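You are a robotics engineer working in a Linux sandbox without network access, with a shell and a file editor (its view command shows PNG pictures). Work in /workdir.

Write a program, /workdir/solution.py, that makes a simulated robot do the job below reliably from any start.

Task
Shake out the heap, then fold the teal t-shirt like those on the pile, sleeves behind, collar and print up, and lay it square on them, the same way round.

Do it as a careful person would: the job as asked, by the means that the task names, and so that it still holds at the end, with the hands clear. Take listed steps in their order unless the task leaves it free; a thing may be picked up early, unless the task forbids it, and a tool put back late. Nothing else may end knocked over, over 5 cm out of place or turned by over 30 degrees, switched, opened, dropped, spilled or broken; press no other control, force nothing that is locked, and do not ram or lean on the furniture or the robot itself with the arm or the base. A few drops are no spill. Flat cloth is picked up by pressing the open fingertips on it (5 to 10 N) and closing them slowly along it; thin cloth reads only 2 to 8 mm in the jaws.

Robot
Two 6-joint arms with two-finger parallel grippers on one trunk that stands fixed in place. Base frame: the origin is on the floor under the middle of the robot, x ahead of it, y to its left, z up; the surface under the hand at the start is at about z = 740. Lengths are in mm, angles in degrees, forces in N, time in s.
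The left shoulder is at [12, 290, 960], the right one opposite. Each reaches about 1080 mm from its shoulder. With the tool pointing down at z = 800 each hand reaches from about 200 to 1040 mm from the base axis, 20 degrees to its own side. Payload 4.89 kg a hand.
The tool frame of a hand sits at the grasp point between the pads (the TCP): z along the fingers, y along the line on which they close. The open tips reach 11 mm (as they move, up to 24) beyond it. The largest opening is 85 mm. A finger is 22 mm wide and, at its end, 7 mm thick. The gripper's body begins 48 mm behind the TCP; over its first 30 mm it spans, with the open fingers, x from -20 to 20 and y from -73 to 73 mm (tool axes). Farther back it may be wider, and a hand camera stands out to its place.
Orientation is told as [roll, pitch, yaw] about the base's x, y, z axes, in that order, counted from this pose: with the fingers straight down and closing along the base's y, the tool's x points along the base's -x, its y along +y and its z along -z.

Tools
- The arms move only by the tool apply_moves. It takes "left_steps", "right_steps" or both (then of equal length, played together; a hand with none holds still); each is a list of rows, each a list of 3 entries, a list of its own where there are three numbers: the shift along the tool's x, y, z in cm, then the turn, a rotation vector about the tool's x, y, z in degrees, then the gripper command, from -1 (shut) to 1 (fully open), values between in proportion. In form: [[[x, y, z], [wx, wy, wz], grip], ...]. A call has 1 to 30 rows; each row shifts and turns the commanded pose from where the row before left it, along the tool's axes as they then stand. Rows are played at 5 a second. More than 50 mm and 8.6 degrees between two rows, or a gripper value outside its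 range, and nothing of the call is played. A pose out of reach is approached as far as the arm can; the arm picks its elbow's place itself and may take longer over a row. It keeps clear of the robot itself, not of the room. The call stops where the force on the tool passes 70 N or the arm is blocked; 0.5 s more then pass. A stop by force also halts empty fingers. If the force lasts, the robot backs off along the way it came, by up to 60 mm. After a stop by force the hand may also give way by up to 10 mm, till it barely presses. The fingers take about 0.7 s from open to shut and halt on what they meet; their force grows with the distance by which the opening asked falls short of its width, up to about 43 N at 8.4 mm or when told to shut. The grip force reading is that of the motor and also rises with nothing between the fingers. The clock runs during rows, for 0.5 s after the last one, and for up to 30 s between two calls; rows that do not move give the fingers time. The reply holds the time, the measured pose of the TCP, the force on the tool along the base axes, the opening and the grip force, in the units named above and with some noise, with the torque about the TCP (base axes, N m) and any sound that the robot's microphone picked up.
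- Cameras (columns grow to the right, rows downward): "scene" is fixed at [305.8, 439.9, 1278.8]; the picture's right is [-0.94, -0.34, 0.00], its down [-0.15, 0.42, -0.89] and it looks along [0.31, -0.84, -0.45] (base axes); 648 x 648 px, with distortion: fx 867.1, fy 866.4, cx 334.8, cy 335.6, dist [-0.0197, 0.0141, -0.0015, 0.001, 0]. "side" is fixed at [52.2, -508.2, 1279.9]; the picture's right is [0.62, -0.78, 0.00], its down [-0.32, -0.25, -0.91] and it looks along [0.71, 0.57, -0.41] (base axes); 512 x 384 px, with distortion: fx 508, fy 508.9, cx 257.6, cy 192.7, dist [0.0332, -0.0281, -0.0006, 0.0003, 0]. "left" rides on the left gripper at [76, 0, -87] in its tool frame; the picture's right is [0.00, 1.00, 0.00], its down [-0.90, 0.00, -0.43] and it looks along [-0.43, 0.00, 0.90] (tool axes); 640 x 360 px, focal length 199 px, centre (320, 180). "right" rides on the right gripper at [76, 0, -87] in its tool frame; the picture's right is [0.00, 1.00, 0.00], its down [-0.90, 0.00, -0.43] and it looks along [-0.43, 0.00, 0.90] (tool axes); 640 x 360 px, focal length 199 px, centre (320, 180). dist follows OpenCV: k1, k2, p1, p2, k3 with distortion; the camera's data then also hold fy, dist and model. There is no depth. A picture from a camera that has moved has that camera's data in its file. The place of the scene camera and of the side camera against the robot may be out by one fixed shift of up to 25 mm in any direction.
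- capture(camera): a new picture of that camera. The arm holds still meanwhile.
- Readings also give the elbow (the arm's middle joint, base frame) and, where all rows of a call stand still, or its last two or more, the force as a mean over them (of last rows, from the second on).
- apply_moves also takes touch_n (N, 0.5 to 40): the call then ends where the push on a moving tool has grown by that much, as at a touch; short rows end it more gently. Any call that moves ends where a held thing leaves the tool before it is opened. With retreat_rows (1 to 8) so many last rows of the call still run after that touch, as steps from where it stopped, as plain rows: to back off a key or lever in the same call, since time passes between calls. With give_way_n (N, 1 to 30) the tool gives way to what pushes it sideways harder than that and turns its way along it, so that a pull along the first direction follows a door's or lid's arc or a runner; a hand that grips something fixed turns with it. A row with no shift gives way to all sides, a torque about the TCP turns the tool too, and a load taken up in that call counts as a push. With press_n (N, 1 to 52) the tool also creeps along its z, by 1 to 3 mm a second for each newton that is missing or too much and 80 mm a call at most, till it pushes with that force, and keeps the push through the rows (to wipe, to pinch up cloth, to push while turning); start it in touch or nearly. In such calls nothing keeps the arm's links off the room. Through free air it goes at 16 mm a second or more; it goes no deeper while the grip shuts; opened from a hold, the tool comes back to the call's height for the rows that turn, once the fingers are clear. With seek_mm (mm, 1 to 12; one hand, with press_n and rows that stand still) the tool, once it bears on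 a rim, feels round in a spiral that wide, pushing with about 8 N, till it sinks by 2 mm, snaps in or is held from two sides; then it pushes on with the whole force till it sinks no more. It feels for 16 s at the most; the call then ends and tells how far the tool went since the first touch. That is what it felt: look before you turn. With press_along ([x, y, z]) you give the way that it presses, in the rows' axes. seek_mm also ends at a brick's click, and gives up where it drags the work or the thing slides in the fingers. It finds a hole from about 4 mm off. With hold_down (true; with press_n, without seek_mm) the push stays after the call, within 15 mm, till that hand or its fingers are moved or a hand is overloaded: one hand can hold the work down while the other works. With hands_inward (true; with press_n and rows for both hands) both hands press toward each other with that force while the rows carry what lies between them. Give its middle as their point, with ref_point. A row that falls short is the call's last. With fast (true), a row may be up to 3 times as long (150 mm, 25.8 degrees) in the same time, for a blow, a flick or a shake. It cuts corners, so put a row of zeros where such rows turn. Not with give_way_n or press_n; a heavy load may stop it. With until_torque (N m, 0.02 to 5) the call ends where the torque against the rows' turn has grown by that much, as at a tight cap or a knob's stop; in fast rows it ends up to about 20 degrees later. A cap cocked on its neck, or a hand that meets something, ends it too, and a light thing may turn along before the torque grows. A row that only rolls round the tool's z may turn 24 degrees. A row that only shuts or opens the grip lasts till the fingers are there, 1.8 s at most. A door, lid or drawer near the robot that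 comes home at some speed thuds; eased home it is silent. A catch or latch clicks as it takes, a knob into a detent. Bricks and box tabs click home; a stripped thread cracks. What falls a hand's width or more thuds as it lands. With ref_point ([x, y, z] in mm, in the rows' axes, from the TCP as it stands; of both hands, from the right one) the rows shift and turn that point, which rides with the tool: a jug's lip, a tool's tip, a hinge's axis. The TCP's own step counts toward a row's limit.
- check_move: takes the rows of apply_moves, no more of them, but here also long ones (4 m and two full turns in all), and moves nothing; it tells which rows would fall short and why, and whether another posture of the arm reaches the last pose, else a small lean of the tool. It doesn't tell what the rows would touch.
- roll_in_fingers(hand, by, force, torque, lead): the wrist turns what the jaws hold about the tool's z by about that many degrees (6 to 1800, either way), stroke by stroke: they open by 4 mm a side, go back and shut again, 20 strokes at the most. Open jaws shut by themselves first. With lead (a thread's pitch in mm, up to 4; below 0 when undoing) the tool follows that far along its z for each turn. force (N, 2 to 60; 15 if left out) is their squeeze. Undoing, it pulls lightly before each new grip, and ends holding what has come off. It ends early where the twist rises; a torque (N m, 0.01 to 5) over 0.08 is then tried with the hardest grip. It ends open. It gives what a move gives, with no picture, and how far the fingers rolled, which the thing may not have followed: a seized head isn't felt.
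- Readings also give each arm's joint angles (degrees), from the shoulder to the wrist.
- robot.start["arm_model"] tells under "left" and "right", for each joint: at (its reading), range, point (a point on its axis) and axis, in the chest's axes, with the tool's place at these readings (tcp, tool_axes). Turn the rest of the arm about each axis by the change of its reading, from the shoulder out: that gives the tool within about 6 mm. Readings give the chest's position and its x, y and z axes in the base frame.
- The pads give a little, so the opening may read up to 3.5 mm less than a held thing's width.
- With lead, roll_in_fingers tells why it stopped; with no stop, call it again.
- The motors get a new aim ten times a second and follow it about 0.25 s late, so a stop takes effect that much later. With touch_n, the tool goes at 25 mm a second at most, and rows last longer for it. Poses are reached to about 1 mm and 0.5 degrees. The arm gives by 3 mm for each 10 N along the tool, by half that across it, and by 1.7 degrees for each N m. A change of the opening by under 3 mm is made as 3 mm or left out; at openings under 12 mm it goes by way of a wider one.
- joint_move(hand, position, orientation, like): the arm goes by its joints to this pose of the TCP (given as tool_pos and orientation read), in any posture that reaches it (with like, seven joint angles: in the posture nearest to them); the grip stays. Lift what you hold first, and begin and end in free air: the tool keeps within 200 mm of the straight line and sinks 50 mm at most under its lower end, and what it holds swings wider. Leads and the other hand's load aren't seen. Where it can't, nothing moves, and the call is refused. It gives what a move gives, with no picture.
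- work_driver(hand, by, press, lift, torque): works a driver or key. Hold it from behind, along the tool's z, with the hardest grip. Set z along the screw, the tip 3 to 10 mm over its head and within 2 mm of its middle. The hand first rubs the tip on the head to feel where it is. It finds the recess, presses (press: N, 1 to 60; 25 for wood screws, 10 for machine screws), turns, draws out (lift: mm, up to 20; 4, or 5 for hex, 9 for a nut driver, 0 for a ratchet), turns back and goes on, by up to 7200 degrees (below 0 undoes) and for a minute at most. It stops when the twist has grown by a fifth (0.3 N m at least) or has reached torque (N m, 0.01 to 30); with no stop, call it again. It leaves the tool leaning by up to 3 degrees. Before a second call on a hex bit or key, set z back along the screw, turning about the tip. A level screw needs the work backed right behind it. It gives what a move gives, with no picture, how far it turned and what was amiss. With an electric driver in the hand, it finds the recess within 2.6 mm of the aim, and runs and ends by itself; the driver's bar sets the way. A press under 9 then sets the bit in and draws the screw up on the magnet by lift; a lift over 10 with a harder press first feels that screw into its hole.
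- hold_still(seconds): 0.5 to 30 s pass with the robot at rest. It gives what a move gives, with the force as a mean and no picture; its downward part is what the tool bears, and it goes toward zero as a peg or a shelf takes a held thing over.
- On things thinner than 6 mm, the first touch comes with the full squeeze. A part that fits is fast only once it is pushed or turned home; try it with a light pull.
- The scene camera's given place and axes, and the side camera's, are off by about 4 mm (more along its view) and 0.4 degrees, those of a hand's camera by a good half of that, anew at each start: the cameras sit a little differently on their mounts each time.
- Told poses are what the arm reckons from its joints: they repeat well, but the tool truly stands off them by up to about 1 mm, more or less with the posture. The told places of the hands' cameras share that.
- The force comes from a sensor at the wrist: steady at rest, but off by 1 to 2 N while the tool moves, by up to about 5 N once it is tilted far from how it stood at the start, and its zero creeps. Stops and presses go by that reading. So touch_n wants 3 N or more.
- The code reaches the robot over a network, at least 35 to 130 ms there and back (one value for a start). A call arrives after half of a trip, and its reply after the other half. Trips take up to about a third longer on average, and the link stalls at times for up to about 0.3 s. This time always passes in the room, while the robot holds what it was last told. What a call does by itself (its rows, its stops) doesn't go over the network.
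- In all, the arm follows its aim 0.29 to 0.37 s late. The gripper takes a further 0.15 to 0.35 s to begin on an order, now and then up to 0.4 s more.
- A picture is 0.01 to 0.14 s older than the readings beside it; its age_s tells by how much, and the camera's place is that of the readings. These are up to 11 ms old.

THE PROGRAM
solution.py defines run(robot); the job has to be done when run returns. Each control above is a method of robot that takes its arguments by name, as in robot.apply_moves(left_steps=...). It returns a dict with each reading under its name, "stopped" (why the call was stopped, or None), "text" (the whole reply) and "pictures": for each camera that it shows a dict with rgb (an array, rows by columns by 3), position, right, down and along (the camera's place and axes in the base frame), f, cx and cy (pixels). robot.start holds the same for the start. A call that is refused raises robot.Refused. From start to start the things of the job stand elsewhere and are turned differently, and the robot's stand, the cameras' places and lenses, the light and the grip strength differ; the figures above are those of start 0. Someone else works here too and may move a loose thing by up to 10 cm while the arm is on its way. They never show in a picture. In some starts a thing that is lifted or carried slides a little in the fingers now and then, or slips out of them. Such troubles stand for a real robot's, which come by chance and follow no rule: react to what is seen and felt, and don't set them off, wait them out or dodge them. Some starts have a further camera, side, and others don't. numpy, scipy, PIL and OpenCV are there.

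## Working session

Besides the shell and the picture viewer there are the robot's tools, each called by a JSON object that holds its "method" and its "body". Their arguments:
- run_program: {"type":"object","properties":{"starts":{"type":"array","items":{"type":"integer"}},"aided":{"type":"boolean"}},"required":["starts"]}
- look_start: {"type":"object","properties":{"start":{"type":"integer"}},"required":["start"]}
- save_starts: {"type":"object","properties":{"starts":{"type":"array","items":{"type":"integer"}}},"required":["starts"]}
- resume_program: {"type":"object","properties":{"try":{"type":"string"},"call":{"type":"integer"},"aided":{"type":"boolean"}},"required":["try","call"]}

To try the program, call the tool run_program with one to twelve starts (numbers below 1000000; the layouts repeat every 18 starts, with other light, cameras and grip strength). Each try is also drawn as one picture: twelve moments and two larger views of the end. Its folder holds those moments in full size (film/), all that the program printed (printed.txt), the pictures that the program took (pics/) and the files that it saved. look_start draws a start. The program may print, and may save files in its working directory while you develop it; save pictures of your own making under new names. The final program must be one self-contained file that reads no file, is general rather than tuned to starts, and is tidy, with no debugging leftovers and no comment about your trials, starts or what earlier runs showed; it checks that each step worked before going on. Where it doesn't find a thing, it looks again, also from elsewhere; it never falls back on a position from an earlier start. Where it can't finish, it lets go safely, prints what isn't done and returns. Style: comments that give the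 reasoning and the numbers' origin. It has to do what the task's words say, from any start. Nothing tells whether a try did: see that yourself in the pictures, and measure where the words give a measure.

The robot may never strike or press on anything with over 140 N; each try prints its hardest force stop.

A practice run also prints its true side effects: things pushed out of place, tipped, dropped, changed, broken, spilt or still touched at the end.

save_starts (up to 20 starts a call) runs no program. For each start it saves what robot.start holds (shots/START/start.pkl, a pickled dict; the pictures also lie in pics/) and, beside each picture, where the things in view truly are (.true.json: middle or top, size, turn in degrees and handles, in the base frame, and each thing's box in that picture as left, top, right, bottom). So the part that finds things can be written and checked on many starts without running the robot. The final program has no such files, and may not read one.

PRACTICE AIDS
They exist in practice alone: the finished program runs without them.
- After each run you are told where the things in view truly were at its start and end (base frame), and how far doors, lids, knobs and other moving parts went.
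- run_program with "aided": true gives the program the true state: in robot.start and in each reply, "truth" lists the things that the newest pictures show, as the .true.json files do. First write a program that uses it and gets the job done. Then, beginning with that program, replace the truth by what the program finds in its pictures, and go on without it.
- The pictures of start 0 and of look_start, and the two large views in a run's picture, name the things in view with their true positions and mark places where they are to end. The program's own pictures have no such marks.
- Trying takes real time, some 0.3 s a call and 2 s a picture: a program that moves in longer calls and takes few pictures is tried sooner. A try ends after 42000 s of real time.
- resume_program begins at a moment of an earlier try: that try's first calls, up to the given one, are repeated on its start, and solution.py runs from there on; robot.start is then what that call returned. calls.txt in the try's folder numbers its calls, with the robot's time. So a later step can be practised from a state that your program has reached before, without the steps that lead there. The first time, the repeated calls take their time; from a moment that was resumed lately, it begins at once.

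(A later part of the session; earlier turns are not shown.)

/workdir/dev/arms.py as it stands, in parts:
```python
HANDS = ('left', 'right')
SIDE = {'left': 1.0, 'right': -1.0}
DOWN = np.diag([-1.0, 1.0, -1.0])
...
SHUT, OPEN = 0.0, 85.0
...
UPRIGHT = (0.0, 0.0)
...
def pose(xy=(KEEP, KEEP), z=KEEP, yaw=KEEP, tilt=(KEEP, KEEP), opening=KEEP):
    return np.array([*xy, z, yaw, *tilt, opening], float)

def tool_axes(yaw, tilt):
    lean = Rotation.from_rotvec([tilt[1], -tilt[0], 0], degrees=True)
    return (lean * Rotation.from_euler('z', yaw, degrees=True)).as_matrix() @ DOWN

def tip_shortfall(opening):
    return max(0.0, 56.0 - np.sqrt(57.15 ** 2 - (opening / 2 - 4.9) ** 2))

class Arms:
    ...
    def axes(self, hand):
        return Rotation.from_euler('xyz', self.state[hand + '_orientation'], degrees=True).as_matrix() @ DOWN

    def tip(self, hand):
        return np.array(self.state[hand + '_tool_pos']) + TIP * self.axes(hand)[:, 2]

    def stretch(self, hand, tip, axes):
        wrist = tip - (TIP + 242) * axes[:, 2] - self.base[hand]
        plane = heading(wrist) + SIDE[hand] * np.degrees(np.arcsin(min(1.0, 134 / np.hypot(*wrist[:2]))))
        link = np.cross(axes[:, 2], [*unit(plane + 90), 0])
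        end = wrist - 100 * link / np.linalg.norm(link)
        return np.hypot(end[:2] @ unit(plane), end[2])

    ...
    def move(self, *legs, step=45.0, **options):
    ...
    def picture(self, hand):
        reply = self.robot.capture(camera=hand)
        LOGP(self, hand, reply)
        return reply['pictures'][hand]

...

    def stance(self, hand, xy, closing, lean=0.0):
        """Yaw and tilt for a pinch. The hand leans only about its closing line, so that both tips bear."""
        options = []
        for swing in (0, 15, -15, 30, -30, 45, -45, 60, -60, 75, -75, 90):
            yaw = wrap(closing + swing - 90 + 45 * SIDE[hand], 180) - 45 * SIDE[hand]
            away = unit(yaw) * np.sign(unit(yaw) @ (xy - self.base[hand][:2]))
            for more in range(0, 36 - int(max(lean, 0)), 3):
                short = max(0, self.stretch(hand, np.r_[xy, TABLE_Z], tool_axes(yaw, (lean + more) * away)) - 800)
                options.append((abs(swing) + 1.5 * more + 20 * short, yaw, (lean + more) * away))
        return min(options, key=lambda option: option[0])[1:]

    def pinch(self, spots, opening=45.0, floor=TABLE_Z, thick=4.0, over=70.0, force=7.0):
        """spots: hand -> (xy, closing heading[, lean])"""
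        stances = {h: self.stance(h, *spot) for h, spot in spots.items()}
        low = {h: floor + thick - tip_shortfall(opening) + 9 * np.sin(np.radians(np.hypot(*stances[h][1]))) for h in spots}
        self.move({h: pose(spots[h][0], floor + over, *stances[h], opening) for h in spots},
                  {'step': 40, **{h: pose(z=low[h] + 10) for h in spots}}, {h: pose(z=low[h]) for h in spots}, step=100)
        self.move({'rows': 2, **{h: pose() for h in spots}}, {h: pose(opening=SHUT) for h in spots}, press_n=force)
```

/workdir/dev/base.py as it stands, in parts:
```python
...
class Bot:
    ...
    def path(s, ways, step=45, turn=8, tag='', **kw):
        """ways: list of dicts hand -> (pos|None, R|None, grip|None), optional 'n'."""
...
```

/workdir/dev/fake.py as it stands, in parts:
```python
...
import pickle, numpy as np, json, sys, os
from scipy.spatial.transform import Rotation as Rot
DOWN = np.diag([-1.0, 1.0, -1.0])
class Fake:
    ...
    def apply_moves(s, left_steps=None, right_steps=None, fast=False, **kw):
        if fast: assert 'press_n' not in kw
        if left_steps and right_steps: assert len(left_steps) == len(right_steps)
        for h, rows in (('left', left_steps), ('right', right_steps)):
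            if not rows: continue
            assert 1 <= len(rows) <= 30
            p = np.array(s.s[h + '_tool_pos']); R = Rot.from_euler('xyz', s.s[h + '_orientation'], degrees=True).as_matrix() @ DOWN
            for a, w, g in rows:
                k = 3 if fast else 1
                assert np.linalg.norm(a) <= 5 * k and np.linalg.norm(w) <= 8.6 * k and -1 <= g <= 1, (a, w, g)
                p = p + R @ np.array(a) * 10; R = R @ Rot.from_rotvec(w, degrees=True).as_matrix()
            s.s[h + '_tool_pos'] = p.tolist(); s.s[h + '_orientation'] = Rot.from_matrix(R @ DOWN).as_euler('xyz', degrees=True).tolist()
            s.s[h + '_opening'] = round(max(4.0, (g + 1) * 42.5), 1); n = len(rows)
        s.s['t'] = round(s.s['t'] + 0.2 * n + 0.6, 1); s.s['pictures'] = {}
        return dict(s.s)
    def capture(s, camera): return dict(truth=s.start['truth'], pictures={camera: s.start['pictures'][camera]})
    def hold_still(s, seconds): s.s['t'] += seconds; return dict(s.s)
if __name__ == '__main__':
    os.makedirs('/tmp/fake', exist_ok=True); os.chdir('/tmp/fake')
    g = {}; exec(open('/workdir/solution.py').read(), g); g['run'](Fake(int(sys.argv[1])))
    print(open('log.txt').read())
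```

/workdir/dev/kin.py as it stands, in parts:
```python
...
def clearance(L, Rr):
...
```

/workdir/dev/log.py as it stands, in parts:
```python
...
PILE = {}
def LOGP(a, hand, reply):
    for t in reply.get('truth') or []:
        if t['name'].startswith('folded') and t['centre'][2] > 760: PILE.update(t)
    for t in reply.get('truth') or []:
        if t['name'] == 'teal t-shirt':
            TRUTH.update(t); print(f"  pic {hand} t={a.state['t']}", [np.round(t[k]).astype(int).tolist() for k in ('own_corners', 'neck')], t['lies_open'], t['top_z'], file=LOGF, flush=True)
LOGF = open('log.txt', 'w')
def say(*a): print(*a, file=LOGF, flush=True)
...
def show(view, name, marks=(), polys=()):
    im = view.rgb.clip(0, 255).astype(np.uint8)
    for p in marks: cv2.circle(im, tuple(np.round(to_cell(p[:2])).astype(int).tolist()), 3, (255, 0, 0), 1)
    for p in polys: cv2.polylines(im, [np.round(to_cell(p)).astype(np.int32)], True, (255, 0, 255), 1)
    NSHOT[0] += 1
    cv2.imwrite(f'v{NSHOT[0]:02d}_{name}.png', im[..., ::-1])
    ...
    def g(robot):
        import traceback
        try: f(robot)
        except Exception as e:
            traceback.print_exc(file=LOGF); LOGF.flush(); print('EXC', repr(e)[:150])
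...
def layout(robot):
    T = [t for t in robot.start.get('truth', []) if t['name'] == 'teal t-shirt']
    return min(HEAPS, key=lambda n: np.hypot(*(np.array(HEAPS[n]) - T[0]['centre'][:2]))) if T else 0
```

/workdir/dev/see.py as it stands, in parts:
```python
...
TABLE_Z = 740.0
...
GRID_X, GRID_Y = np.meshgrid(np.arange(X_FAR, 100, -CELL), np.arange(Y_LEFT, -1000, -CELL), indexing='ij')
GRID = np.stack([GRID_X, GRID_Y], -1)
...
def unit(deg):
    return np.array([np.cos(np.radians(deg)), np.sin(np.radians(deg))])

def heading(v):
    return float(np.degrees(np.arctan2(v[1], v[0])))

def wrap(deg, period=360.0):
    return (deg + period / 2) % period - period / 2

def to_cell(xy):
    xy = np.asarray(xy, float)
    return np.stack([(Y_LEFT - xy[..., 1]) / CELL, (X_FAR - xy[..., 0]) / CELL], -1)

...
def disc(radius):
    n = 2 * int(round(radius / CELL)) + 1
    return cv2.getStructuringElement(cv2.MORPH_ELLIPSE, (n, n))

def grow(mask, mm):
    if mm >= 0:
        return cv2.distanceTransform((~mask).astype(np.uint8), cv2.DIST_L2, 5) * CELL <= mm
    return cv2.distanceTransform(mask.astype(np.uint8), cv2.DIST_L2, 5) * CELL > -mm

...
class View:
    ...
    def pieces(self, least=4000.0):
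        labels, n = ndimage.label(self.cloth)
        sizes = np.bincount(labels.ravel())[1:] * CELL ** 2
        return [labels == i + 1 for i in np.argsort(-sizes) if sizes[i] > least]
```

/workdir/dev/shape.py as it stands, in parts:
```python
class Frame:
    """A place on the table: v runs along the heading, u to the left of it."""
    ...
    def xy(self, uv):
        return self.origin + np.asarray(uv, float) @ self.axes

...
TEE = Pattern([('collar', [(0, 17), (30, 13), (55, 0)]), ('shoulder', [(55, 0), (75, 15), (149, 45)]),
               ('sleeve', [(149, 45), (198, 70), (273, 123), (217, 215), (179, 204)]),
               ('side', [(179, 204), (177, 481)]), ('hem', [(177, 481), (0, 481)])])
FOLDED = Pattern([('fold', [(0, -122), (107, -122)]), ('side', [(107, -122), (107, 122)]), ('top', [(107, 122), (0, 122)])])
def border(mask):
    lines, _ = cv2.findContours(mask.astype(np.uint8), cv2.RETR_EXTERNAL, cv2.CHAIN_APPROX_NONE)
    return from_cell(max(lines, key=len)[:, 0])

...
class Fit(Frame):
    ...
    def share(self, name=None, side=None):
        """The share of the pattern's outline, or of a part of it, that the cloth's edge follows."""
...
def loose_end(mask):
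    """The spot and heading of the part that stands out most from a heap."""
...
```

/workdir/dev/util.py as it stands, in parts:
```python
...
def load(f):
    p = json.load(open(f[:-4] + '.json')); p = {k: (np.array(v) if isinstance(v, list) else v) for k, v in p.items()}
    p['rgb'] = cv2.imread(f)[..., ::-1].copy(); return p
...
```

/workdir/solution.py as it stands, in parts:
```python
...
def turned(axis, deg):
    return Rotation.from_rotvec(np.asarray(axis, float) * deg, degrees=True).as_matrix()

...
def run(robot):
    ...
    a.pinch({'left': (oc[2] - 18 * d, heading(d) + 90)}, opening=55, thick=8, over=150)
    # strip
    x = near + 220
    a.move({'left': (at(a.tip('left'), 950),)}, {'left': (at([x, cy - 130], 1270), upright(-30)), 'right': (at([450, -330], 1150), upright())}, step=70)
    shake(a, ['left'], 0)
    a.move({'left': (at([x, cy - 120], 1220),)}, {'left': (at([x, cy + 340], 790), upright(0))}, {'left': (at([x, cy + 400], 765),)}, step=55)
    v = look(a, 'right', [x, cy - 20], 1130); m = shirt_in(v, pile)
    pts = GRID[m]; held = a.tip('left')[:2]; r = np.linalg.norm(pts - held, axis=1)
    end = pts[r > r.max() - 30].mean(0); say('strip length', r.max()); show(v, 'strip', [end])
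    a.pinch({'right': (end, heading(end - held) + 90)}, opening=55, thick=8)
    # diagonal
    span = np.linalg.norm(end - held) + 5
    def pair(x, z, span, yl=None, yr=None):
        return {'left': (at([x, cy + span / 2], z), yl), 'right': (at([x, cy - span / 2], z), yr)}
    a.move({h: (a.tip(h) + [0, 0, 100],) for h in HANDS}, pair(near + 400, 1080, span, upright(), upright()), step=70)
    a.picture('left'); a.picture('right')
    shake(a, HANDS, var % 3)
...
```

```bash
cd /workdir; python3 - <<'E'
s=open('dev/arms.py').read()
a=s.index('def tool_axes'); b=s.index('def tip_shortfall')
s=s[:a]+'''def turned(*degrees):
    return cv2.Rodrigues(np.radians(np.array(degrees, float)))[0]

def tool_axes(yaw, tilt):
    return turned(tilt[1], -tilt[0], 0) @ turned(0, 0, yaw) @ DOWN

'''+s[b:]
open('dev/arms.py','w').write(s)
E
cat > dev/e4.py <<'E'

PILE_Z = 781.0
def table_edges(view):
    top = cv2.morphologyEx((view.grey | grow(view.cloth, 20)).astype(np.uint8), cv2.MORPH_OPEN, disc(10)) > 0
    seed = to_cell(GRID[view.cloth].mean(0)).astype(int)
    near = np.median([GRID_X[seed[1] + np.argmin(top[seed[1]:, c]), c] for c in range(seed[0] - 200, seed[0], 4)])
    rows = range(int(to_cell([near + 200, 0])[1]), int(to_cell([near + 30, 0])[1]), 2)
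    return near, np.median([GRID_Y[r, seed[0] - np.argmin(top[r, seed[0]::-1])] for r in rows])

def filled(polygon):
    return cv2.fillPoly(np.zeros(GRID_X.shape, np.uint8), [np.round(to_cell(polygon)).astype(np.int32)], 1) > 0

def parts(f): return ' '.join(f'{n}:{f.share(n,1):.1f}/{f.share(n,-1):.1f}' for n in dict.fromkeys(f.pattern.names))

class Job:
    def __init__(self, robot):
        self.arms = Arms(robot)

    def over(self, xy, z):
        return pose(np.asarray(xy) - [15, 0], z, 0, UPRIGHT, OPEN)

    def parked(self, hand):
        return pose((400, 540 * SIDE[hand]) if hand == 'left' else (450, -400), 1120, 0, UPRIGHT, OPEN)

    def find_pile(self, view):
        piece = max(view.pieces(), key=lambda m: (m & view.yellow).sum())
        fit = Fit(piece, FOLDED); gear = GRID[piece & view.yellow].mean(0)
        self.pile = Frame(fit.origin, wrap(fit.angle, 180))
        say('pile', np.round(fit.origin), round(self.pile.angle, 1), round(fit.share(), 2), 'gear', np.round(self.pile.uv(gear)), 'truth', PILE.get('centre'), PILE.get('yaw'))

    def shirt(self, view):
        view.cloth &= ~grow(filled(self.pile.xy(FOLDED.corners)), 35)
        return view.pieces()[0]

    def look(self, xy, name, z=1150, apart=150):
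        a = self.arms
        a.move({h: self.over(np.asarray(xy) + [0, apart * SIDE[h]], z) for h in HANDS}, step=110)
        view = View([a.picture(h) for h in HANDS])
        mask = self.shirt(view); fit = Fit(mask, TEE)
        say(name, np.round(fit.origin), round(fit.angle), f'{fit.share():.2f} spill {fit.spill:.2f}', parts(fit), 'yellow', (mask & view.yellow).sum())
        show(view, name, TRUTH.get('own_corners', []) + [TRUTH['neck']] if TRUTH else [], [fit.xy(TEE.corners)] if name in ('diag', 'flat', 'sleeves') else [])
        return view, mask, fit

    def let_go(self, hands=HANDS, away=(0, 0)):
        a = self.arms
        a.move({h: pose(opening=30) for h in hands}, {'step': 35, **{h: pose(a.tip(h)[:2] + away, a.tip(h)[2] + 60) for h in hands}})

    def shake(self, hands, stroke):
        p = {h: self.arms.tip(h) for h in hands}
        self.arms.move(*[{h: pose(p[h][:2] + f * np.array(stroke[:2]), p[h][2] + f * stroke[2]) for h in hands} for f in (1, 0, 1, 0)], {'rows': 2}, step=140)

    def pair(self):
        """Poses for both hands that keep the cloth between them as taut and untwisted as it was taken."""
        a = self.arms
        line = a.tip('left')[:2] - a.tip('right')[:2]
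        yaws = {h: a.aim[h][3] + 90 - heading(line) for h in HANDS}
        def at(xy, z, angle=0.0, tilt=0.0, more=0.0):
            half = (np.linalg.norm(line) + more) / 2 * unit(angle + 90)
            return {h: pose(np.asarray(xy) + SIDE[h] * half, z, yaws[h] + angle, tilt * unit(angle)) for h in HANDS}
        return at

    def survey(self):
        a = self.arms
        a.move({'left': pose((560, 220), 1200, 0, (5, 0), SHUT), 'right': pose((560, -220), 1200, 0, (-15, 0), OPEN)}, {'rows': 4}, step=100)
        a.move({'left': pose(opening=OPEN)})
        pics = [a.picture(h) for h in HANDS]
        view = View(pics); self.near, left = table_edges(view)
        self.find_pile(View(pics, PILE_Z)); heap = GRID[self.shirt(view)].mean(0)
        a.move({'right': self.over(self.pile.origin, 1080), 'left': self.parked('left')}, step=100)
        v = View([a.picture('right')], PILE_Z); self.find_pile(v); show(v, 'pile', polys=[self.pile.xy(FOLDED.corners)])
        self.cy = max(self.pile.xy(FOLDED.corners)[:, 1].max() + 305, 0)
        say('table', self.near, left, 'cy', self.cy)
        return heap

    def open_out(self, heap):
        a, near, cy = self.arms, self.near, self.cy
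        a.move({'right': self.over(heap, 1030)}, step=100)
        view = View([a.picture('right')]); spot, outward = loose_end(self.shirt(view)); show(view, 'heap', [spot])
        a.pinch({'right': (spot, outward + 90)}, opening=55, thick=6, over=150)
        start = np.array([max(near + 20, 350), min(cy + 120, 200)]); way = -25
        a.move({'right': pose(z=950)}, {'right': pose(start + [60, -20], 1290, 60, UPRIGHT)}, step=80)
        self.shake(['right'], (0, 0, -100))
        a.move({'right': pose(start, 1280)}, {'rows': 2}, {'right': pose(start + 530 * unit(way), 770)}, step=60)
        a.move({'left': self.over(start + 130 * unit(way), 1130)}, step=110)
        view = View([a.picture('left')]); cloth = GRID[self.shirt(view)]
        held = a.tip('right')[:2]; r = np.linalg.norm(cloth - held, axis=1)
        end = cloth[r > r.max() - 30].mean(0); say('strip length', r.max()); show(view, 'strip', [end])
        a.pinch({'left': (end, heading(end - held) + 90)}, opening=55, thick=6)
        at = self.pair()
        a.move({h: pose(z=a.tip(h)[2] + 100) for h in HANDS}, at((near + 380, cy), 1110, more=5), step=80)
        self.shake(HANDS, (100, 0, 0))
        a.move(at((near + 430, cy), 1085, more=5), {'rows': 2}, at((near + 130, cy), 785, more=5), at((near + 70, cy), 755, more=5), step=60)
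        self.let_go()

    def by_shoulders(self, mask, fit, U, across, tilt):
        a, near, cy = self.arms, self.near, self.cy
        rim = border(mask); spots = []
        for s in (1, -1):
            v = 15 + (U - 75) * 30 / 74
            inward = heading(fit.xy((s * (U - 4), v + 10)) - fit.xy((s * U, v)))
            edge = rim[np.argmin(np.linalg.norm(rim - fit.xy((s * U, v)), axis=1))]
            spots.append((edge + (17 if across else 13) * unit(inward), inward + (0 if across else 90)))
        spots.sort(key=lambda spot: -spot[0][1])
        a.pinch(dict(zip(HANDS, spots)))
        at = self.pair(); v += 15; hang = 481 - v
        collar = max(near + 20, min(near + 60, 440))
        a.move({h: pose(z=a.tip(h)[2] + 100) for h in HANDS}, at((min(near + 300, 700), cy), 1260), step=80)
        self.shake(HANDS, (100, 0, 0))
        a.move(at((collar + 530, cy), TABLE_Z + hang + 25), {'rows': 4}, step=60)
        a.picture('left'); a.picture('scene')
        a.move(at((collar + v + 50, cy), 780, tilt=tilt), at((collar + v, cy), 750 + tilt / 8, tilt=tilt), step=65)
        self.let_go()
        return np.array([collar + 240, cy])

    def fold(self, spots, ends, rise, land, tilts=None, opening=40.0):
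        a = self.arms
        a.pinch(spots, opening=opening)
        starts = {h: a.aim[h].copy() for h in HANDS}; legs = []
        for phi in np.linspace(0, np.pi, 8)[1:]:
            f = (1 - np.cos(phi)) / 2; leg = {}
            for h in HANDS:
                d = ends[h] - spots[h][0]
                tilt = starts[h][4:6] if not tilts else starts[h][4:6] + phi / np.pi * (tilts[h] - starts[h][4:6])
                leg[h] = pose(spots[h][0] + f * d, TABLE_Z + 4 + f * (land - 4) + rise * np.linalg.norm(d) / 2 * np.sin(phi), tilt=tilt)
            legs.append(leg)
        a.move(*legs, step=70)
        self.let_go()

    def fold_side(self, shirt, s, across, turn, F=103):
        own, other = HANDS[::s]
        H, S = np.array([s * 163, 465.]), np.array([s * 229, 161.])
        mirror = lambda p, slack: shirt.xy((2 * s * F - p[0] + s * slack, p[1]))
        self.arms.move({own: pose(shirt.xy(H), 950), other: pose(shirt.xy(S) - [0, s * 120], 950)}, step=110)
        self.fold({own: (shirt.xy(H), shirt.angle + (90 if across else 0)), other: (shirt.xy(S), shirt.angle, 20)},
                  {own: mirror(H, 8), other: mirror(S, 8)}, 0.75, 16,
                  {own: np.array([0, s * turn * .5]), other: np.array([0, s * (20 + turn / 3)])} if turn else None)

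@guarded
def run(robot):
    n = layout(robot); k = [0, 1, 2, 3, 4, 5, 6, 9, 10, 12, 13, 17].index(n) if n in [0, 1, 2, 3, 4, 5, 6, 9, 10, 12, 13, 17] else 0
    U, across, tilt = (110, 145)[k % 2], k // 2 % 2, (0, 35, 35)[k // 4]
    if k >= 8: U = (128, 145)[k % 2]
    say('layout', n, 'U', U, 'across', across, 'tilt', tilt)
    j = Job(robot); a = j.arms
    j.open_out(j.survey())
    view, mask, fit = j.look((j.near + 230, j.cy), 'diag')
    mid = j.by_shoulders(mask, fit, U, across, tilt)
    view, mask, fit = j.look(mid, 'flat')
    if abs(fit.angle) > 30 and not FAKE: return print('no flat fit')
    if FAKE: fit.origin, fit.angle = mid - [240, 0], 0; fit.axes = np.array([[0, 1.], [1, 0]])
    bad = {h: s for h, s in zip(HANDS, (1, -1)) if fit.share('sleeve', s) < 0.55}
    if bad and not FAKE:
        oc = sorted(np.array(TRUTH['own_corners'])[2:, :2], key=lambda p: -p[1]); oc = dict(zip(HANDS, oc)); spots = {}
        for h, s in bad.items():
            d = heading(fit.xy((s * 170, 130)) - oc[h]); spots[h] = (oc[h] + 10 * unit(d), d + 90)
        a.pinch(spots)
        a.move({h: pose(z=775) for h in bad}, {h: pose(fit.xy((s * 245, 128)), 770) for h, s in bad.items()}, {h: pose(fit.xy((s * 266, 130)), 749) for h, s in bad.items()}, step=35)
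        j.let_go(list(bad))
        view, mask, fit = j.look(mid, 'sleeves')
    across, turn = k % 2, (0, 40)[k // 2 % 2]; say('sides across', across, 'turn', turn)
    j.fold_side(fit, 1, across, turn); j.look(mid, 'side1')
    j.fold_side(fit, -1, across, turn); j.look(mid, 'side2')
    across, turn = k // 2 % 2, (0, 30, 30)[k % 3]; say('half across', across, 'turn', turn)
    j.fold({h: (fit.xy((84 * SIDE[h], 464)), fit.angle + (0 if across else 90)) for h in HANDS}, {h: fit.xy((84 * SIDE[h], 32)) for h in HANDS}, 0.7, 24,
           {h: turn * unit(fit.angle) for h in HANDS})
    view, mask, _ = j.look(fit.xy((0, 120)), 'half', 1050, 130)
    uv = fit.uv(GRID[mask]); far = np.percentile(uv[abs(uv[:, 0]) < 90][:, 1], 99.5); um = np.median(uv[uv[:, 1] > far - 60][:, 0])
    if FAKE: far, um = 245, 0
    say('half extent', np.percentile(uv, [.3, 99.7], axis=0).round().tolist(), far, um)
    across, turn = k % 2, (0, 35, 35)[k // 4]; say('carry across', across, 'turn', turn)
    a.pinch({h: (fit.xy((um + 82 * SIDE[h], far - 18)), fit.angle + 90 * (1 - across), -20 if k >= 8 and not across else 0) for h in HANDS}, thick=12, opening=50)
    at = j.pair(); p = j.pile; hang = far - 18
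    a.move(at(fit.xy((um, far - 60)), 850, fit.angle), at(fit.xy((um, far - 130)), PILE_Z + hang + 50, fit.angle), step=60)
    a.move(at(p.xy((0, 130)), PILE_Z + hang + 25, p.angle), {'rows': 4}, step=55)
    a.picture('right'); a.picture('scene')
    a.move(at(p.xy((0, -70)), PILE_Z + 50, p.angle, turn), at(p.xy((0, -104)), PILE_Z + 18, p.angle, turn), step=50)
    j.let_go()
    a.move({'right': j.over(p.origin, 1080), 'left': j.parked('left')}, step=100)
    show(View([a.picture('right')], PILE_Z + 15), 'end', TRUTH['own_corners'] + [TRUTH['neck']], [p.xy(FOLDED.corners)])
    print('done')
E
echo "FAKE = False" >> dev/log.py
python3 - <<'E'
s=open('/workdir/dev/fake.py').read()
s=s.replace("from scipy.spatial.transform import Rotation as Rot","from scipy.spatial.transform import Rotation as Rot\nsys.path.insert(0,'/workdir/dev'); import kin, cv2")
s=s.replace("        for h, rows in (('left', left_steps), ('right', right_steps)):\n            if not rows: continue",
"        P = {h: [(np.array(s.s[h + '_tool_pos']), Rot.from_euler('xyz', s.s[h + '_orientation'], degrees=True).as_matrix() @ DOWN)] for h in ('left', 'right')}\n        for h, rows in (('left', left_steps), ('right', right_steps)):\n            if not rows: continue")
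s=s.replace("degrees=True).as_matrix()\n            s.s[h + '_tool_pos']","degrees=True).as_matrix(); P[h].append((p, R))\n            s.s[h + '_tool_pos']")
s=s.replace("        s.s['t'] = round(s.s['t'] + 0.2 * n","""        cl = min(kin.clearance(P['left'][min(i, len(P['left']) - 1)], P['right'][min(i, len(P['right']) - 1)]) for i in range(n + 1))
        st = max(kin.stretch(h, *q)[0] for h in P for q in P[h]); low = min((q[0] - 87 * q[1][:, 2] + 76 * q[1][:, 0])[2] for h in P for q in P[h])
        if cl[0] < 50 or st > 812 or low < 790: s.g['say']('   !!! clearance', cl, 'stretch', round(st), 'cam z', round(low))
        s.s['t'] = round(s.s['t'] + 0.2 * n""")
s=s.replace("    def capture(s, camera): return dict(truth=s.start['truth'], pictures={camera: s.start['pictures'][camera]})",
"""    def capture(s, camera):
        pic = dict(s.start['pictures'][camera])
        if camera in ('left', 'right'):
            p = np.array(s.s[camera + '_tool_pos']); R = Rot.from_euler('xyz', s.s[camera + '_orientation'], degrees=True).as_matrix() @ DOWN
            pic.update(position=p + R @ [76, 0, -87], right=R @ [0, 1, 0], down=R @ [-.9, 0, -.436], along=R @ [-.436, 0, .9])
            im = np.full((360, 640, 3), (150, 100, 50), np.uint8)
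            for poly, z, col in s.g['fake_scene'](s):
                poly = np.array(poly, float); poly = np.vstack([np.linspace(a, b, 30) for a, b in zip(poly, np.roll(poly, -1, 0))])
                u, v = s.g['project'](pic, np.c_[poly, np.full(len(poly), z)]); cv2.fillPoly(im, [np.clip(np.c_[u, v], -3000, 3000).round().astype(np.int32)], col)
            pic['rgb'] = im
        return dict(truth=s.start['truth'], pictures={camera: pic})""")
s=s.replace("g['run'](Fake(int(sys.argv[1])))","""n = int(sys.argv[1]); f = Fake(n); f.g = g; g['FAKE'] = True
    import glob
    things = sum((json.load(open(x))['things'] for x in sorted(glob.glob(f'/workdir/shots/{n}/pics/*.true.json'))), []); f.start['truth'] = things
    pile = g['Frame'](*[(t['centre'][:2], t['yaw'] + 90) for t in things if t['name'].startswith('folded') and t['centre'][2] > 760][0]); heap = np.array(g['HEAPS'][n])
    near = {4: 490, 5: 400, 13: 383, 12: 390, 17: 440, 0: 340, 6: 340, 10: 300}.get(n, 245); teal = (70, 170, 140)
    def scene(s):
        cy = max(pile.xy(g['FOLDED'].corners)[:, 1].max() + 305, 0); t = g['NSHOT'][0]
        if t < 2: shirt = heap + [(100, 0), (0, 70), (10, 130), (-50, 130), (-40, 70), (-100, 0), (0, -70)]
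        elif t == 2: tip = np.array(s.s['right_tool_pos'][:2]); shirt = g['Frame'](tip, 155).xy([(0, 0), (80, 380), (0, 480), (-80, 380)])
        elif t == 3: shirt = g['Frame']((near + 285, cy - 135), 136).xy(np.array([p for p in g['TEE'].corners if p[1] < 300 or p[0] < -100]))
        else: shirt = g['Frame']((near + 30, cy), 0).xy(g['TEE'].corners)
        return [([(near, 600), (near + 800, 600), (near + 800, -750), (near, -750)], 740, (170, 170, 170)), (pile.xy(g['FOLDED'].corners), 781, teal),
                (pile.xy([(40, 0), (40, -80), (-40, -80), (-40, 0)]), 781, (220, 210, 60)), (shirt, 743, teal)]
    g['fake_scene'] = scene; g['run'](f)""")
open('/workdir/dev/fake.py','w').write(s)
E
cat > mk.sh <<'E'
cat dev/see.py dev/shape.py dev/arms.py dev/log.py dev/$1.py > solution.py
E
sh mk.sh e4; python3 dev/fake.py 4 | grep -v "pic " | sed 's/F\[[^]]*\]//g' | cut -c1-170
```

```text
done
layout 4 U 110 across 0 tilt 35
  [    0] t=2.0   | l [560, 220, 1200] [0, -5, 0]  o4.0 | r [560, -220, 1200] [0, 15, 0]  o85.0
  [    0] t=2.8   | l [560, 220, 1200] [0, -5, 0]  o85.0 | r [560, -220, 1200] [0, 15, 0]  o85.0
pile [ 664. -522.] 9.9 0.97 gear [ -0. -40.] truth [664.0, -522.0, 771.0] -80.0
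  [    1] t=4.2   | l [400, 540, 1120] [0, 0, 0]  o85.0 | r [649, -522, 1080] [0, 0, 0]  o85.0
pile [ 664. -522.] 10.0 0.98 gear [  0. -40.] truth [664.0, -522.0, 771.0] -80.0
table 488.0 598.0 cy 0
  [    1] t=5.6   | l [400, 540, 1120] [0, 0, 0]  o85.0 | r [723, -203, 1030] [0, 0, 0]  o85.0
  [    1] t=7.6   | l [400, 540, 1120] [0, 0, 0]  o85.0 | r [819, -229, 742] [0, 0, -19]  o55.0
  [    1] t=8.8 {'press_n': 7.0}  | l [400, 540, 1120] [0, 0, 0]  o85.0 | r [819, -229, 742] [0, 0, -19]  o4.0
  [    1] t=11.4   | l [400, 540, 1120] [0, 0, 0]  o85.0 | r [568, 100, 1290] [-4, -11, 60]  o4.0
  [    1] t=13.2   | l [400, 540, 1120] [0, 0, 0]  o85.0 | r [568, 100, 1290] [-4, -11, 60]  o4.0
  [    1] t=17.2   | l [400, 540, 1120] [0, 0, 0]  o85.0 | r [988, -104, 770] [-12, -11, 61]  o4.0
  [    1] t=18.8   | l [611, 65, 1130] [0, 0, 0]  o85.0 | r [988, -104, 770] [-12, -11, 61]  o4.0
strip length 483.6291360649839
  [    1] t=20.8   | l [566, 88, 742] [0, 0, -24]  o55.0 | r [988, -104, 770] [-12, -11, 61]  o4.0
  [    1] t=22.0 {'press_n': 7.0}  | l [566, 88, 742] [0, 0, -24]  o4.0 | r [988, -104, 770] [-12, -11, 61]  o4.0
  [    1] t=24.2   | l [868, 235, 1110] [6, -1, -90]  o4.0 | r [868, -235, 1110] [1, -6, -6]  o4.0
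  [    1] t=26.0   | l [868, 235, 1110] [6, -1, -90]  o4.0 | r [868, -235, 1110] [1, -6, -6]  o4.0
  [    1] t=29.2   | l [558, 235, 755] [0, 0, -90]  o4.0 | r [558, -235, 755] [0, 0, -6]  o4.0
  [    1] t=30.4   | l [558, 235, 815] [0, 0, -90]  o30.0 | r [558, -235, 815] [0, 0, -6]  o30.0
  [    1] t=32.0   | l [703, 150, 1150] [0, 0, 0]  o85.0 | r [703, -150, 1150] [0, 0, 0]  o85.0
diag [ 776. -135.] 136 0.65 spill 0.00 collar:1.0/1.0 shoulder:1.0/1.0 sleeve:1.0/1.0 side:0.0/1.0 hem:0.0/0.1 yellow 5
  [    1] t=34.4   | l [820, -31, 742] [0, 0, -22]  o45.0 | r [675, -182, 742] [0, 0, 114]  o45.0
  [    1] t=35.6 {'press_n': 7.0}  | l [820, -31, 742] [0, 0, -22]  o4.0 | r [675, -182, 742] [0, 0, 114]  o4.0
  [    1] t=37.8   | l [700, 105, 1260] [-3, -4, 22]  o4.0 | r [700, -105, 1260] [-3, 4, 158]  o4.0
  [    2] t=39.6   | l [700, 105, 1260] [-3, -4, 22]  o4.0 | r [700, -105, 1260] [-3, 4, 158]  o4.0
  [    2] t=42.2   | l [1038, 105, 1202] [-40, -43, 38]  o4.0 | r [1038, -105, 1202] [-40, 43, 142]  o4.0
  [    2] t=45.0   | l [552, 105, 754] [-15, -32, 26]  o4.0 | r [552, -105, 754] [-15, 32, 154]  o4.0
  [    2] t=46.2   | l [552, 105, 814] [-15, -32, 26]  o30.0 | r [552, -105, 814] [-15, 32, 154]  o30.0
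  [    2] t=48.6   | l [733, 150, 1150] [0, 0, 0]  o85.0 | r [733, -150, 1150] [0, 0, 0]  o85.0
flat [520.  -0.] 0 0.98 spill 0.00 collar:1.0/1.0 shoulder:1.0/1.0 sleeve:1.0/1.0 side:1.0/1.0 hem:1.0/1.0 yellow 0
sides across 0 turn 0
  [    2] t=50.0   | l [973, 163, 950] [-3, -16, 0]  o85.0 | r [669, 109, 950] [0, 0, 0]  o85.0
  [    2] t=52.2   | l [973, 163, 746] [0, -18, -75]  o40.0 | r [669, 229, 746] [0, -20, 90]  o40.0
  [    2] t=53.4 {'press_n': 7.0}  | l [973, 163, 746] [0, -18, -75]  o4.0 | r [669, 229, 746] [0, -20, 90]  o4.0
  [    2] t=55.4   | l [973, 51, 756] [6, -22, -76]  o4.0 | r [669, -15, 756] [0, -20, 90]  o4.0
  [    2] t=56.6   | l [973, 51, 816] [7, -22, -76]  o30.0 | r [669, -15, 816] [0, -20, 90]  o30.0
  [    2] t=58.2   | l [733, 150, 1150] [0, 0, 0]  o85.0 | r [733, -150, 1150] [0, 0, 0]  o85.0
side1 [520.  -0.] 0 0.98 spill 0.00 collar:1.0/1.0 shoulder:1.0/1.0 sleeve:1.0/1.0 side:1.0/1.0 hem:1.0/1.0 yellow 0
  [    2] t=59.6   | l [669, -109, 950] [0, 0, 0]  o85.0 | r [973, -163, 950] [3, -16, 0]  o85.0
  [    2] t=61.8   | l [669, -229, 746] [0, -20, -90]  o40.0 | r [973, -163, 746] [0, -18, 75]  o40.0
  [    2] t=63.0 {'press_n': 7.0}  | l [669, -229, 746] [0, -20, -90]  o4.0 | r [973, -163, 746] [0, -18, 75]  o4.0
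  [    2] t=65.0   | l [669, 15, 756] [0, -20, -90]  o4.0 | r [973, -51, 756] [-6, -22, 76]  o4.0
  [    2] t=66.2   | l [669, 15, 816] [0, -20, -90]  o30.0 | r [973, -51, 816] [-7, -22, 76]  o30.0
  [    2] t=67.8   | l [733, 150, 1150] [0, 0, 0]  o85.0 | r [733, -150, 1150] [0, 0, 0]  o85.0
side2 [520.  -0.] 0 0.98 spill 0.00 collar:1.0/1.0 shoulder:1.0/1.0 sleeve:1.0/1.0 side:1.0/1.0 hem:1.0/1.0 yellow 0
half across 0 turn 30
   !!! clearance (44, 'body', 'body') stretch 793 cam z 828
  [    3] t=70.0   | l [972, 84, 746] [0, -18, 0]  o40.0 | r [972, -84, 746] [0, -18, 0]  o40.0
   !!! clearance (44, 'body', 'body') stretch 790 cam z 828
  [    3] t=71.2 {'press_n': 7.0}  | l [972, 84, 746] [0, -18, 0]  o4.0 | r [972, -84, 746] [0, -18, 0]  o4.0
   !!! clearance (44, 'body', 'body') stretch 790 cam z 822
  [    3] t=74.2   | l [540, 84, 764] [0, -30, 0]  o4.0 | r [540, -84, 764] [0, -30, 0]  o4.0
   !!! clearance (44, 'body', 'body') stretch 378 cam z 822
  [    3] t=75.4   | l [540, 84, 824] [0, -30, 0]  o30.0 | r [540, -84, 824] [0, -30, 0]  o30.0
   !!! clearance (44, 'body', 'body') stretch 622 cam z 882
  [    3] t=76.6   | l [613, 130, 1050] [0, 0, 0]  o85.0 | r [613, -130, 1050] [0, 0, 0]  o85.0
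half [520.  -0.] 0 0.98 spill 0.00 collar:1.0/1.0 shoulder:1.0/1.0 sleeve:1.0/1.0 side:1.0/1.0 hem:1.0/1.0 yellow 0
half extent [[-252.0, 24.0], [252.0, 494.0]] 245 0
carry across 0 turn 35
   !!! clearance (40, 'body', 'body') stretch 653 cam z 860
  [    3] t=78.4   | l [735, 82, 749] [0, 0, 0]  o50.0 | r [735, -82, 749] [0, 0, 0]  o50.0
   !!! clearance (40, 'body', 'body') stretch 645 cam z 860
  [    3] t=79.6 {'press_n': 7.0}  | l [735, 82, 749] [0, 0, 0]  o4.0 | r [735, -82, 749] [0, 0, 0]  o4.0
   !!! clearance (40, 'body', 'body') stretch 654 cam z 860
  [    3] t=81.4   | l [623, 82, 1058] [0, 0, 0]  o4.0 | r [623, -82, 1058] [0, 0, 0]  o4.0
   !!! clearance (39, 'body', 'body') stretch 813 cam z 1027
  [    3] t=85.4   | l [778, -419, 1033] [-67, -33, 32]  o4.0 | r [807, -580, 1033] [0, 0, 10]  o4.0
   !!! clearance (54, 'w3', 'w2') stretch 813 cam z 827
  [    3] t=87.4   | l [548, -459, 799] [-20, -42, 18]  o4.0 | r [576, -621, 799] [0, -35, 10]  o4.0
   !!! clearance (47, 'w2', 'upper') stretch 802 cam z 827
  [    3] t=88.6   | l [548, -459, 859] [-20, -42, 18]  o30.0 | r [576, -621, 859] [0, -35, 10]  o30.0
   !!! clearance (47, 'w2', 'upper') stretch 802 cam z 887
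  [    3] t=91.4   | l [400, 540, 1120] [0, 0, 0]  o85.0 | r [649, -522, 1080] [0, 0, 0]  o85.0
```

```bash
cd /workdir; python3 - <<'E'
s=open('dev/arms.py').read()
s=s.replace("def stance(self, hand, xy, closing, lean=0.0):","def stance(self, hand, xy, closing, lean=0.0, turn=0.0):")
s=s.replace("yaw = wrap(closing + swing - 90 + 45 * SIDE[hand], 180) - 45 * SIDE[hand]","yaw = wrap(closing + swing + turn - 90 + 45 * SIDE[hand], 180) - 45 * SIDE[hand] - turn")
open('dev/arms.py','w').write(s)
s=open('dev/e4.py').read()
s=s.replace("        a.pinch(dict(zip(HANDS, spots)))\n","        turn = 90 - heading(spots[0][0] - spots[1][0])\n        a.pinch({h: (*spot, 0, turn / 2) for h, spot in zip(HANDS, spots)})\n")
open('dev/e4.py','w').write(s)
E
sh mk.sh e4; for n in 0 1 2 3 4 5 6 9 10 12 13 17; do echo == $n; python3 dev/fake.py $n | grep -A1 -E '!!!|Error|EXC' | grep -v "^--" | sed 's/F\[[^]]*\]//g' | paste - - | grep -v -E "\((39|4[0-9]), 'body', 'body'\) stretch [0-7]" | sed 's/  */ /g' | cut -c1-190; done
```

```text
== 0
 !!! clearance (39, 'body', 'body') stretch 801 cam z 1126	 [ 3] t=83.2 | l [619, -327, 1033] [-15, -9, 11] o4.0 | r [648, -488, 1033] [0, 0, 10] o4.0
 !!! clearance (26, 'w3', 'w2') stretch 803 cam z 910	 [ 3] t=85.2 | l [389, -367, 799] [0, 0, 10] o4.0 | r [417, -529, 799] [0, 0, 10] o4.0
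 !!! clearance (26, 'w3', 'w2') stretch 761 cam z 910	 [ 3] t=86.4 | l [389, -367, 859] [0, 0, 10] o30.0 | r [417, -529, 859] [0, 0, 10] o30.0
 !!! clearance (26, 'w3', 'w2') stretch 761 cam z 970	 [ 3] t=89.0 | l [400, 540, 1120] [0, 0, 0] o85.0 | r [490, -430, 1080] [0, 0, 0] o85.0
== 1
== 2
 !!! clearance (39, 'body', 'body') stretch 802 cam z 1132	 [ 3] t=83.6 | l [581, -335, 1033] [-14, -6, 15] o4.0 | r [620, -494, 1033] [0, 0, 14] o4.0
 !!! clearance (6, 'w2', 'w2') stretch 803 cam z 910	 [ 3] t=85.6 | l [354, -392, 799] [0, 0, 14] o4.0 | r [393, -551, 799] [0, 0, 14] o4.0
 !!! clearance (6, 'w2', 'w2') stretch 770 cam z 910	 [ 3] t=86.8 | l [354, -392, 859] [0, 0, 14] o30.0 | r [393, -551, 859] [0, 0, 14] o30.0
 !!! clearance (6, 'w2', 'w2') stretch 770 cam z 970	 [ 3] t=89.4 | l [400, 540, 1120] [0, 0, 0] o85.0 | r [459, -446, 1080] [0, 0, 0] o85.0
== 3
== 4
 !!! clearance (39, 'body', 'body') stretch 813 cam z 1027	 [ 3] t=84.2 | l [778, -419, 1033] [-67, -33, 32] o4.0 | r [807, -580, 1033] [0, 0, 10] o4.0
 !!! clearance (54, 'w3', 'w2') stretch 813 cam z 827	 [ 3] t=86.2 | l [548, -459, 799] [-20, -42, 18] o4.0 | r [576, -621, 799] [0, -35, 10] o4.0
 !!! clearance (47, 'w2', 'upper') stretch 802 cam z 827	 [ 3] t=87.4 | l [548, -459, 859] [-20, -42, 18] o30.0 | r [576, -621, 859] [0, -35, 10] o30.0
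 !!! clearance (47, 'w2', 'upper') stretch 802 cam z 887	 [ 3] t=90.2 | l [400, 540, 1120] [0, 0, 0] o85.0 | r [649, -522, 1080] [0, 0, 0] o85.0
== 5
 !!! clearance (47, 'body', 'body') stretch 803 cam z 833	 [ 2] t=68.4 | l [904, 216, 743] [0, 0, 0] o40.0 | r [904, 48, 745] [0, -15, 0] o40.0
== 6
 !!! clearance (40, 'body', 'body') stretch 802 cam z 1142	 [ 3] t=83.6 | l [629, -209, 1033] [-1, -1, 0] o4.0 | r [629, -373, 1033] [0, 0, 0] o4.0
 !!! clearance (35, 'w3', 'upper') stretch 802 cam z 846	 [ 3] t=85.6 | l [395, -209, 799] [0, -35, 0] o4.0 | r [395, -373, 799] [0, -35, 0] o4.0
 !!! clearance (35, 'w3', 'upper') stretch 553 cam z 846	 [ 3] t=86.8 | l [395, -209, 859] [0, -35, 0] o30.0 | r [395, -373, 859] [0, -35, 0] o30.0
== 9
 !!! clearance (-73, 'w3', 'upper') stretch 790 cam z 890	 [ 3] t=85.8 | l [355, -289, 799] [35, 0, -73] o4.0 | r [403, -446, 799] [-35, 0, 107] o4.0
 !!! clearance (-73, 'w3', 'upper') stretch 666 cam z 890	 [ 3] t=87.0 | l [355, -289, 859] [35, 0, -73] o30.0 | r [403, -446, 859] [-35, 0, 107] o30.0
 !!! clearance (-49, 'w2', 'upper') stretch 666 cam z 950	 [ 3] t=89.4 | l [400, 540, 1120] [0, 0, 0] o85.0 | r [464, -337, 1080] [0, 0, 0] o85.0
== 10
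 !!! clearance (14, 'w3', 'upper') stretch 799 cam z 846	 [ 3] t=85.0 | l [391, -236, 799] [0, -35, 3] o4.0 | r [400, -399, 799] [0, -35, 3] o4.0
 !!! clearance (11, 'w3', 'upper') stretch 585 cam z 846	 [ 3] t=86.2 | l [391, -236, 859] [0, -35, 3] o30.0 | r [400, -399, 859] [0, -35, 3] o30.0
 !!! clearance (33, 'w3', 'upper') stretch 585 cam z 906	 [ 3] t=88.6 | l [400, 540, 1120] [0, 0, 0] o85.0 | r [484, -312, 1080] [0, 0, 0] o85.0
== 12
== 13
 !!! clearance (47, 'elbow', 'w2') stretch 802 cam z 825	 [ 2] t=50.6 | l [905, 315, 743] [0, 0, -90] o40.0 | r [601, 381, 746] [0, -20, 90] o40.0
 !!! clearance (38, 'body', 'body') stretch 802 cam z 1142	 [ 3] t=83.6 | l [673, -175, 1033] [-2, -2, 16] o4.0 | r [718, -332, 1033] [0, 0, 16] o4.0
 !!! clearance (39, 'w3', 'w2') stretch 802 cam z 846	 [ 3] t=85.6 | l [448, -239, 799] [0, -35, 16] o4.0 | r [493, -396, 799] [0, -35, 16] o4.0
 !!! clearance (39, 'w3', 'w2') stretch 638 cam z 846	 [ 3] t=86.8 | l [448, -239, 859] [0, -35, 16] o30.0 | r [493, -396, 859] [0, -35, 16] o30.0
 !!! clearance (39, 'w3', 'w2') stretch 638 cam z 906	 [ 3] t=89.2 | l [400, 540, 1120] [0, 0, 0] o85.0 | r [555, -289, 1080] [0, 0, 0] o85.0
== 17
 !!! clearance (48, 'elbow', 'w2') stretch 803 cam z 825	 [ 2] t=50.6 | l [923, 301, 743] [0, 0, 0] o40.0 | r [619, 367, 746] [0, -20, 90] o40.0
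```

```bash
cd /workdir; python3 - <<'E'
s=open('dev/e4.py').read()
s=s.replace("def at(xy, z, angle=0.0, tilt=0.0, more=0.0):","def at(xy, z, angle=0.0, tilt=0.0, more=0.0, aside=0.0):")
s=s.replace("yaws[h] + angle, tilt * unit(angle)) for h in HANDS}","yaws[h] + angle, tilt * unit(angle) + (h == 'left') * aside * unit(angle - 90)) for h in HANDS}")
s=s.replace("    a.move(at(p.xy((0, 130)), PILE_Z + hang + 25, p.angle), {'rows': 4}, step=55)","    a.move(at(p.xy((0, 130)), PILE_Z + hang + 25, p.angle, aside=10), {'rows': 4}, step=55)\n    turn = min(turn, max(0, (p.xy((82, -104))[0] - 330) / 4.5)); say('end turn', turn)")
s=s.replace("p.angle, turn), at(p.xy((0, -104)), PILE_Z + 18, p.angle, turn), step=50)","p.angle, turn, aside=22), at(p.xy((0, -104)), PILE_Z + 18, p.angle, turn, aside=22), step=50)")
s=s.replace("-20 if k >= 8 and not across else 0","-30 if k >= 4 and not across else 0")
s=s.replace("    a.move({'right': j.over(p.origin, 1080), 'left': j.parked('left')}, step=100)\n    show(View","    a.move({h: pose(a.tip(h)[:2] + [60, 150 * (h == 'left')], 950) for h in HANDS}, {'right': j.over(p.origin, 1080), 'left': j.parked('left')}, step=100)\n    show(View")
open('dev/e4.py','w').write(s)
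E
cat > chk.sh <<'E'
for n in $*; do echo == $n; python3 dev/fake.py $n | grep -A1 -E '!!!|Error|EXC' | grep -v "^--" | sed 's/F\[[^]]*\]//g' | paste - - | grep -v -E "\((3[0-9]|4[0-9]), '[a-z0-9]*', '[a-z0-9]*'\) stretch ([0-7]..|80.) cam z ([89]|1)" | sed 's/  */ /g' | cut -c1-190; done
E
sh mk.sh e4; sh chk.sh 0 1 2 3 4 5 6 9 10 12 13 17
```

```text
== 0
== 1
== 2
== 3
== 4
 !!! clearance (40, 'body', 'body') stretch 812 cam z 1034	 [ 3] t=84.0 | l [778, -419, 1033] [-67, -29, 30] o4.0 | r [807, -580, 1033] [0, 0, 10] o4.0
== 5
== 6
== 9
== 10
== 12
== 13
== 17
```

```bash
cd /workdir; sh mk.sh e4; python3 -c "import ast;ast.parse(open('solution.py').read())"; wc -l solution.py; ls runs
```

```text
507 solution.py
002_start0
003_start0
003_start12
003_start13
003_start14
005_start0
005_start1
005_start10
005_start11
005_start12
005_start13
005_start14
005_start2
005_start3
005_start5
005_start6
005_start9
```

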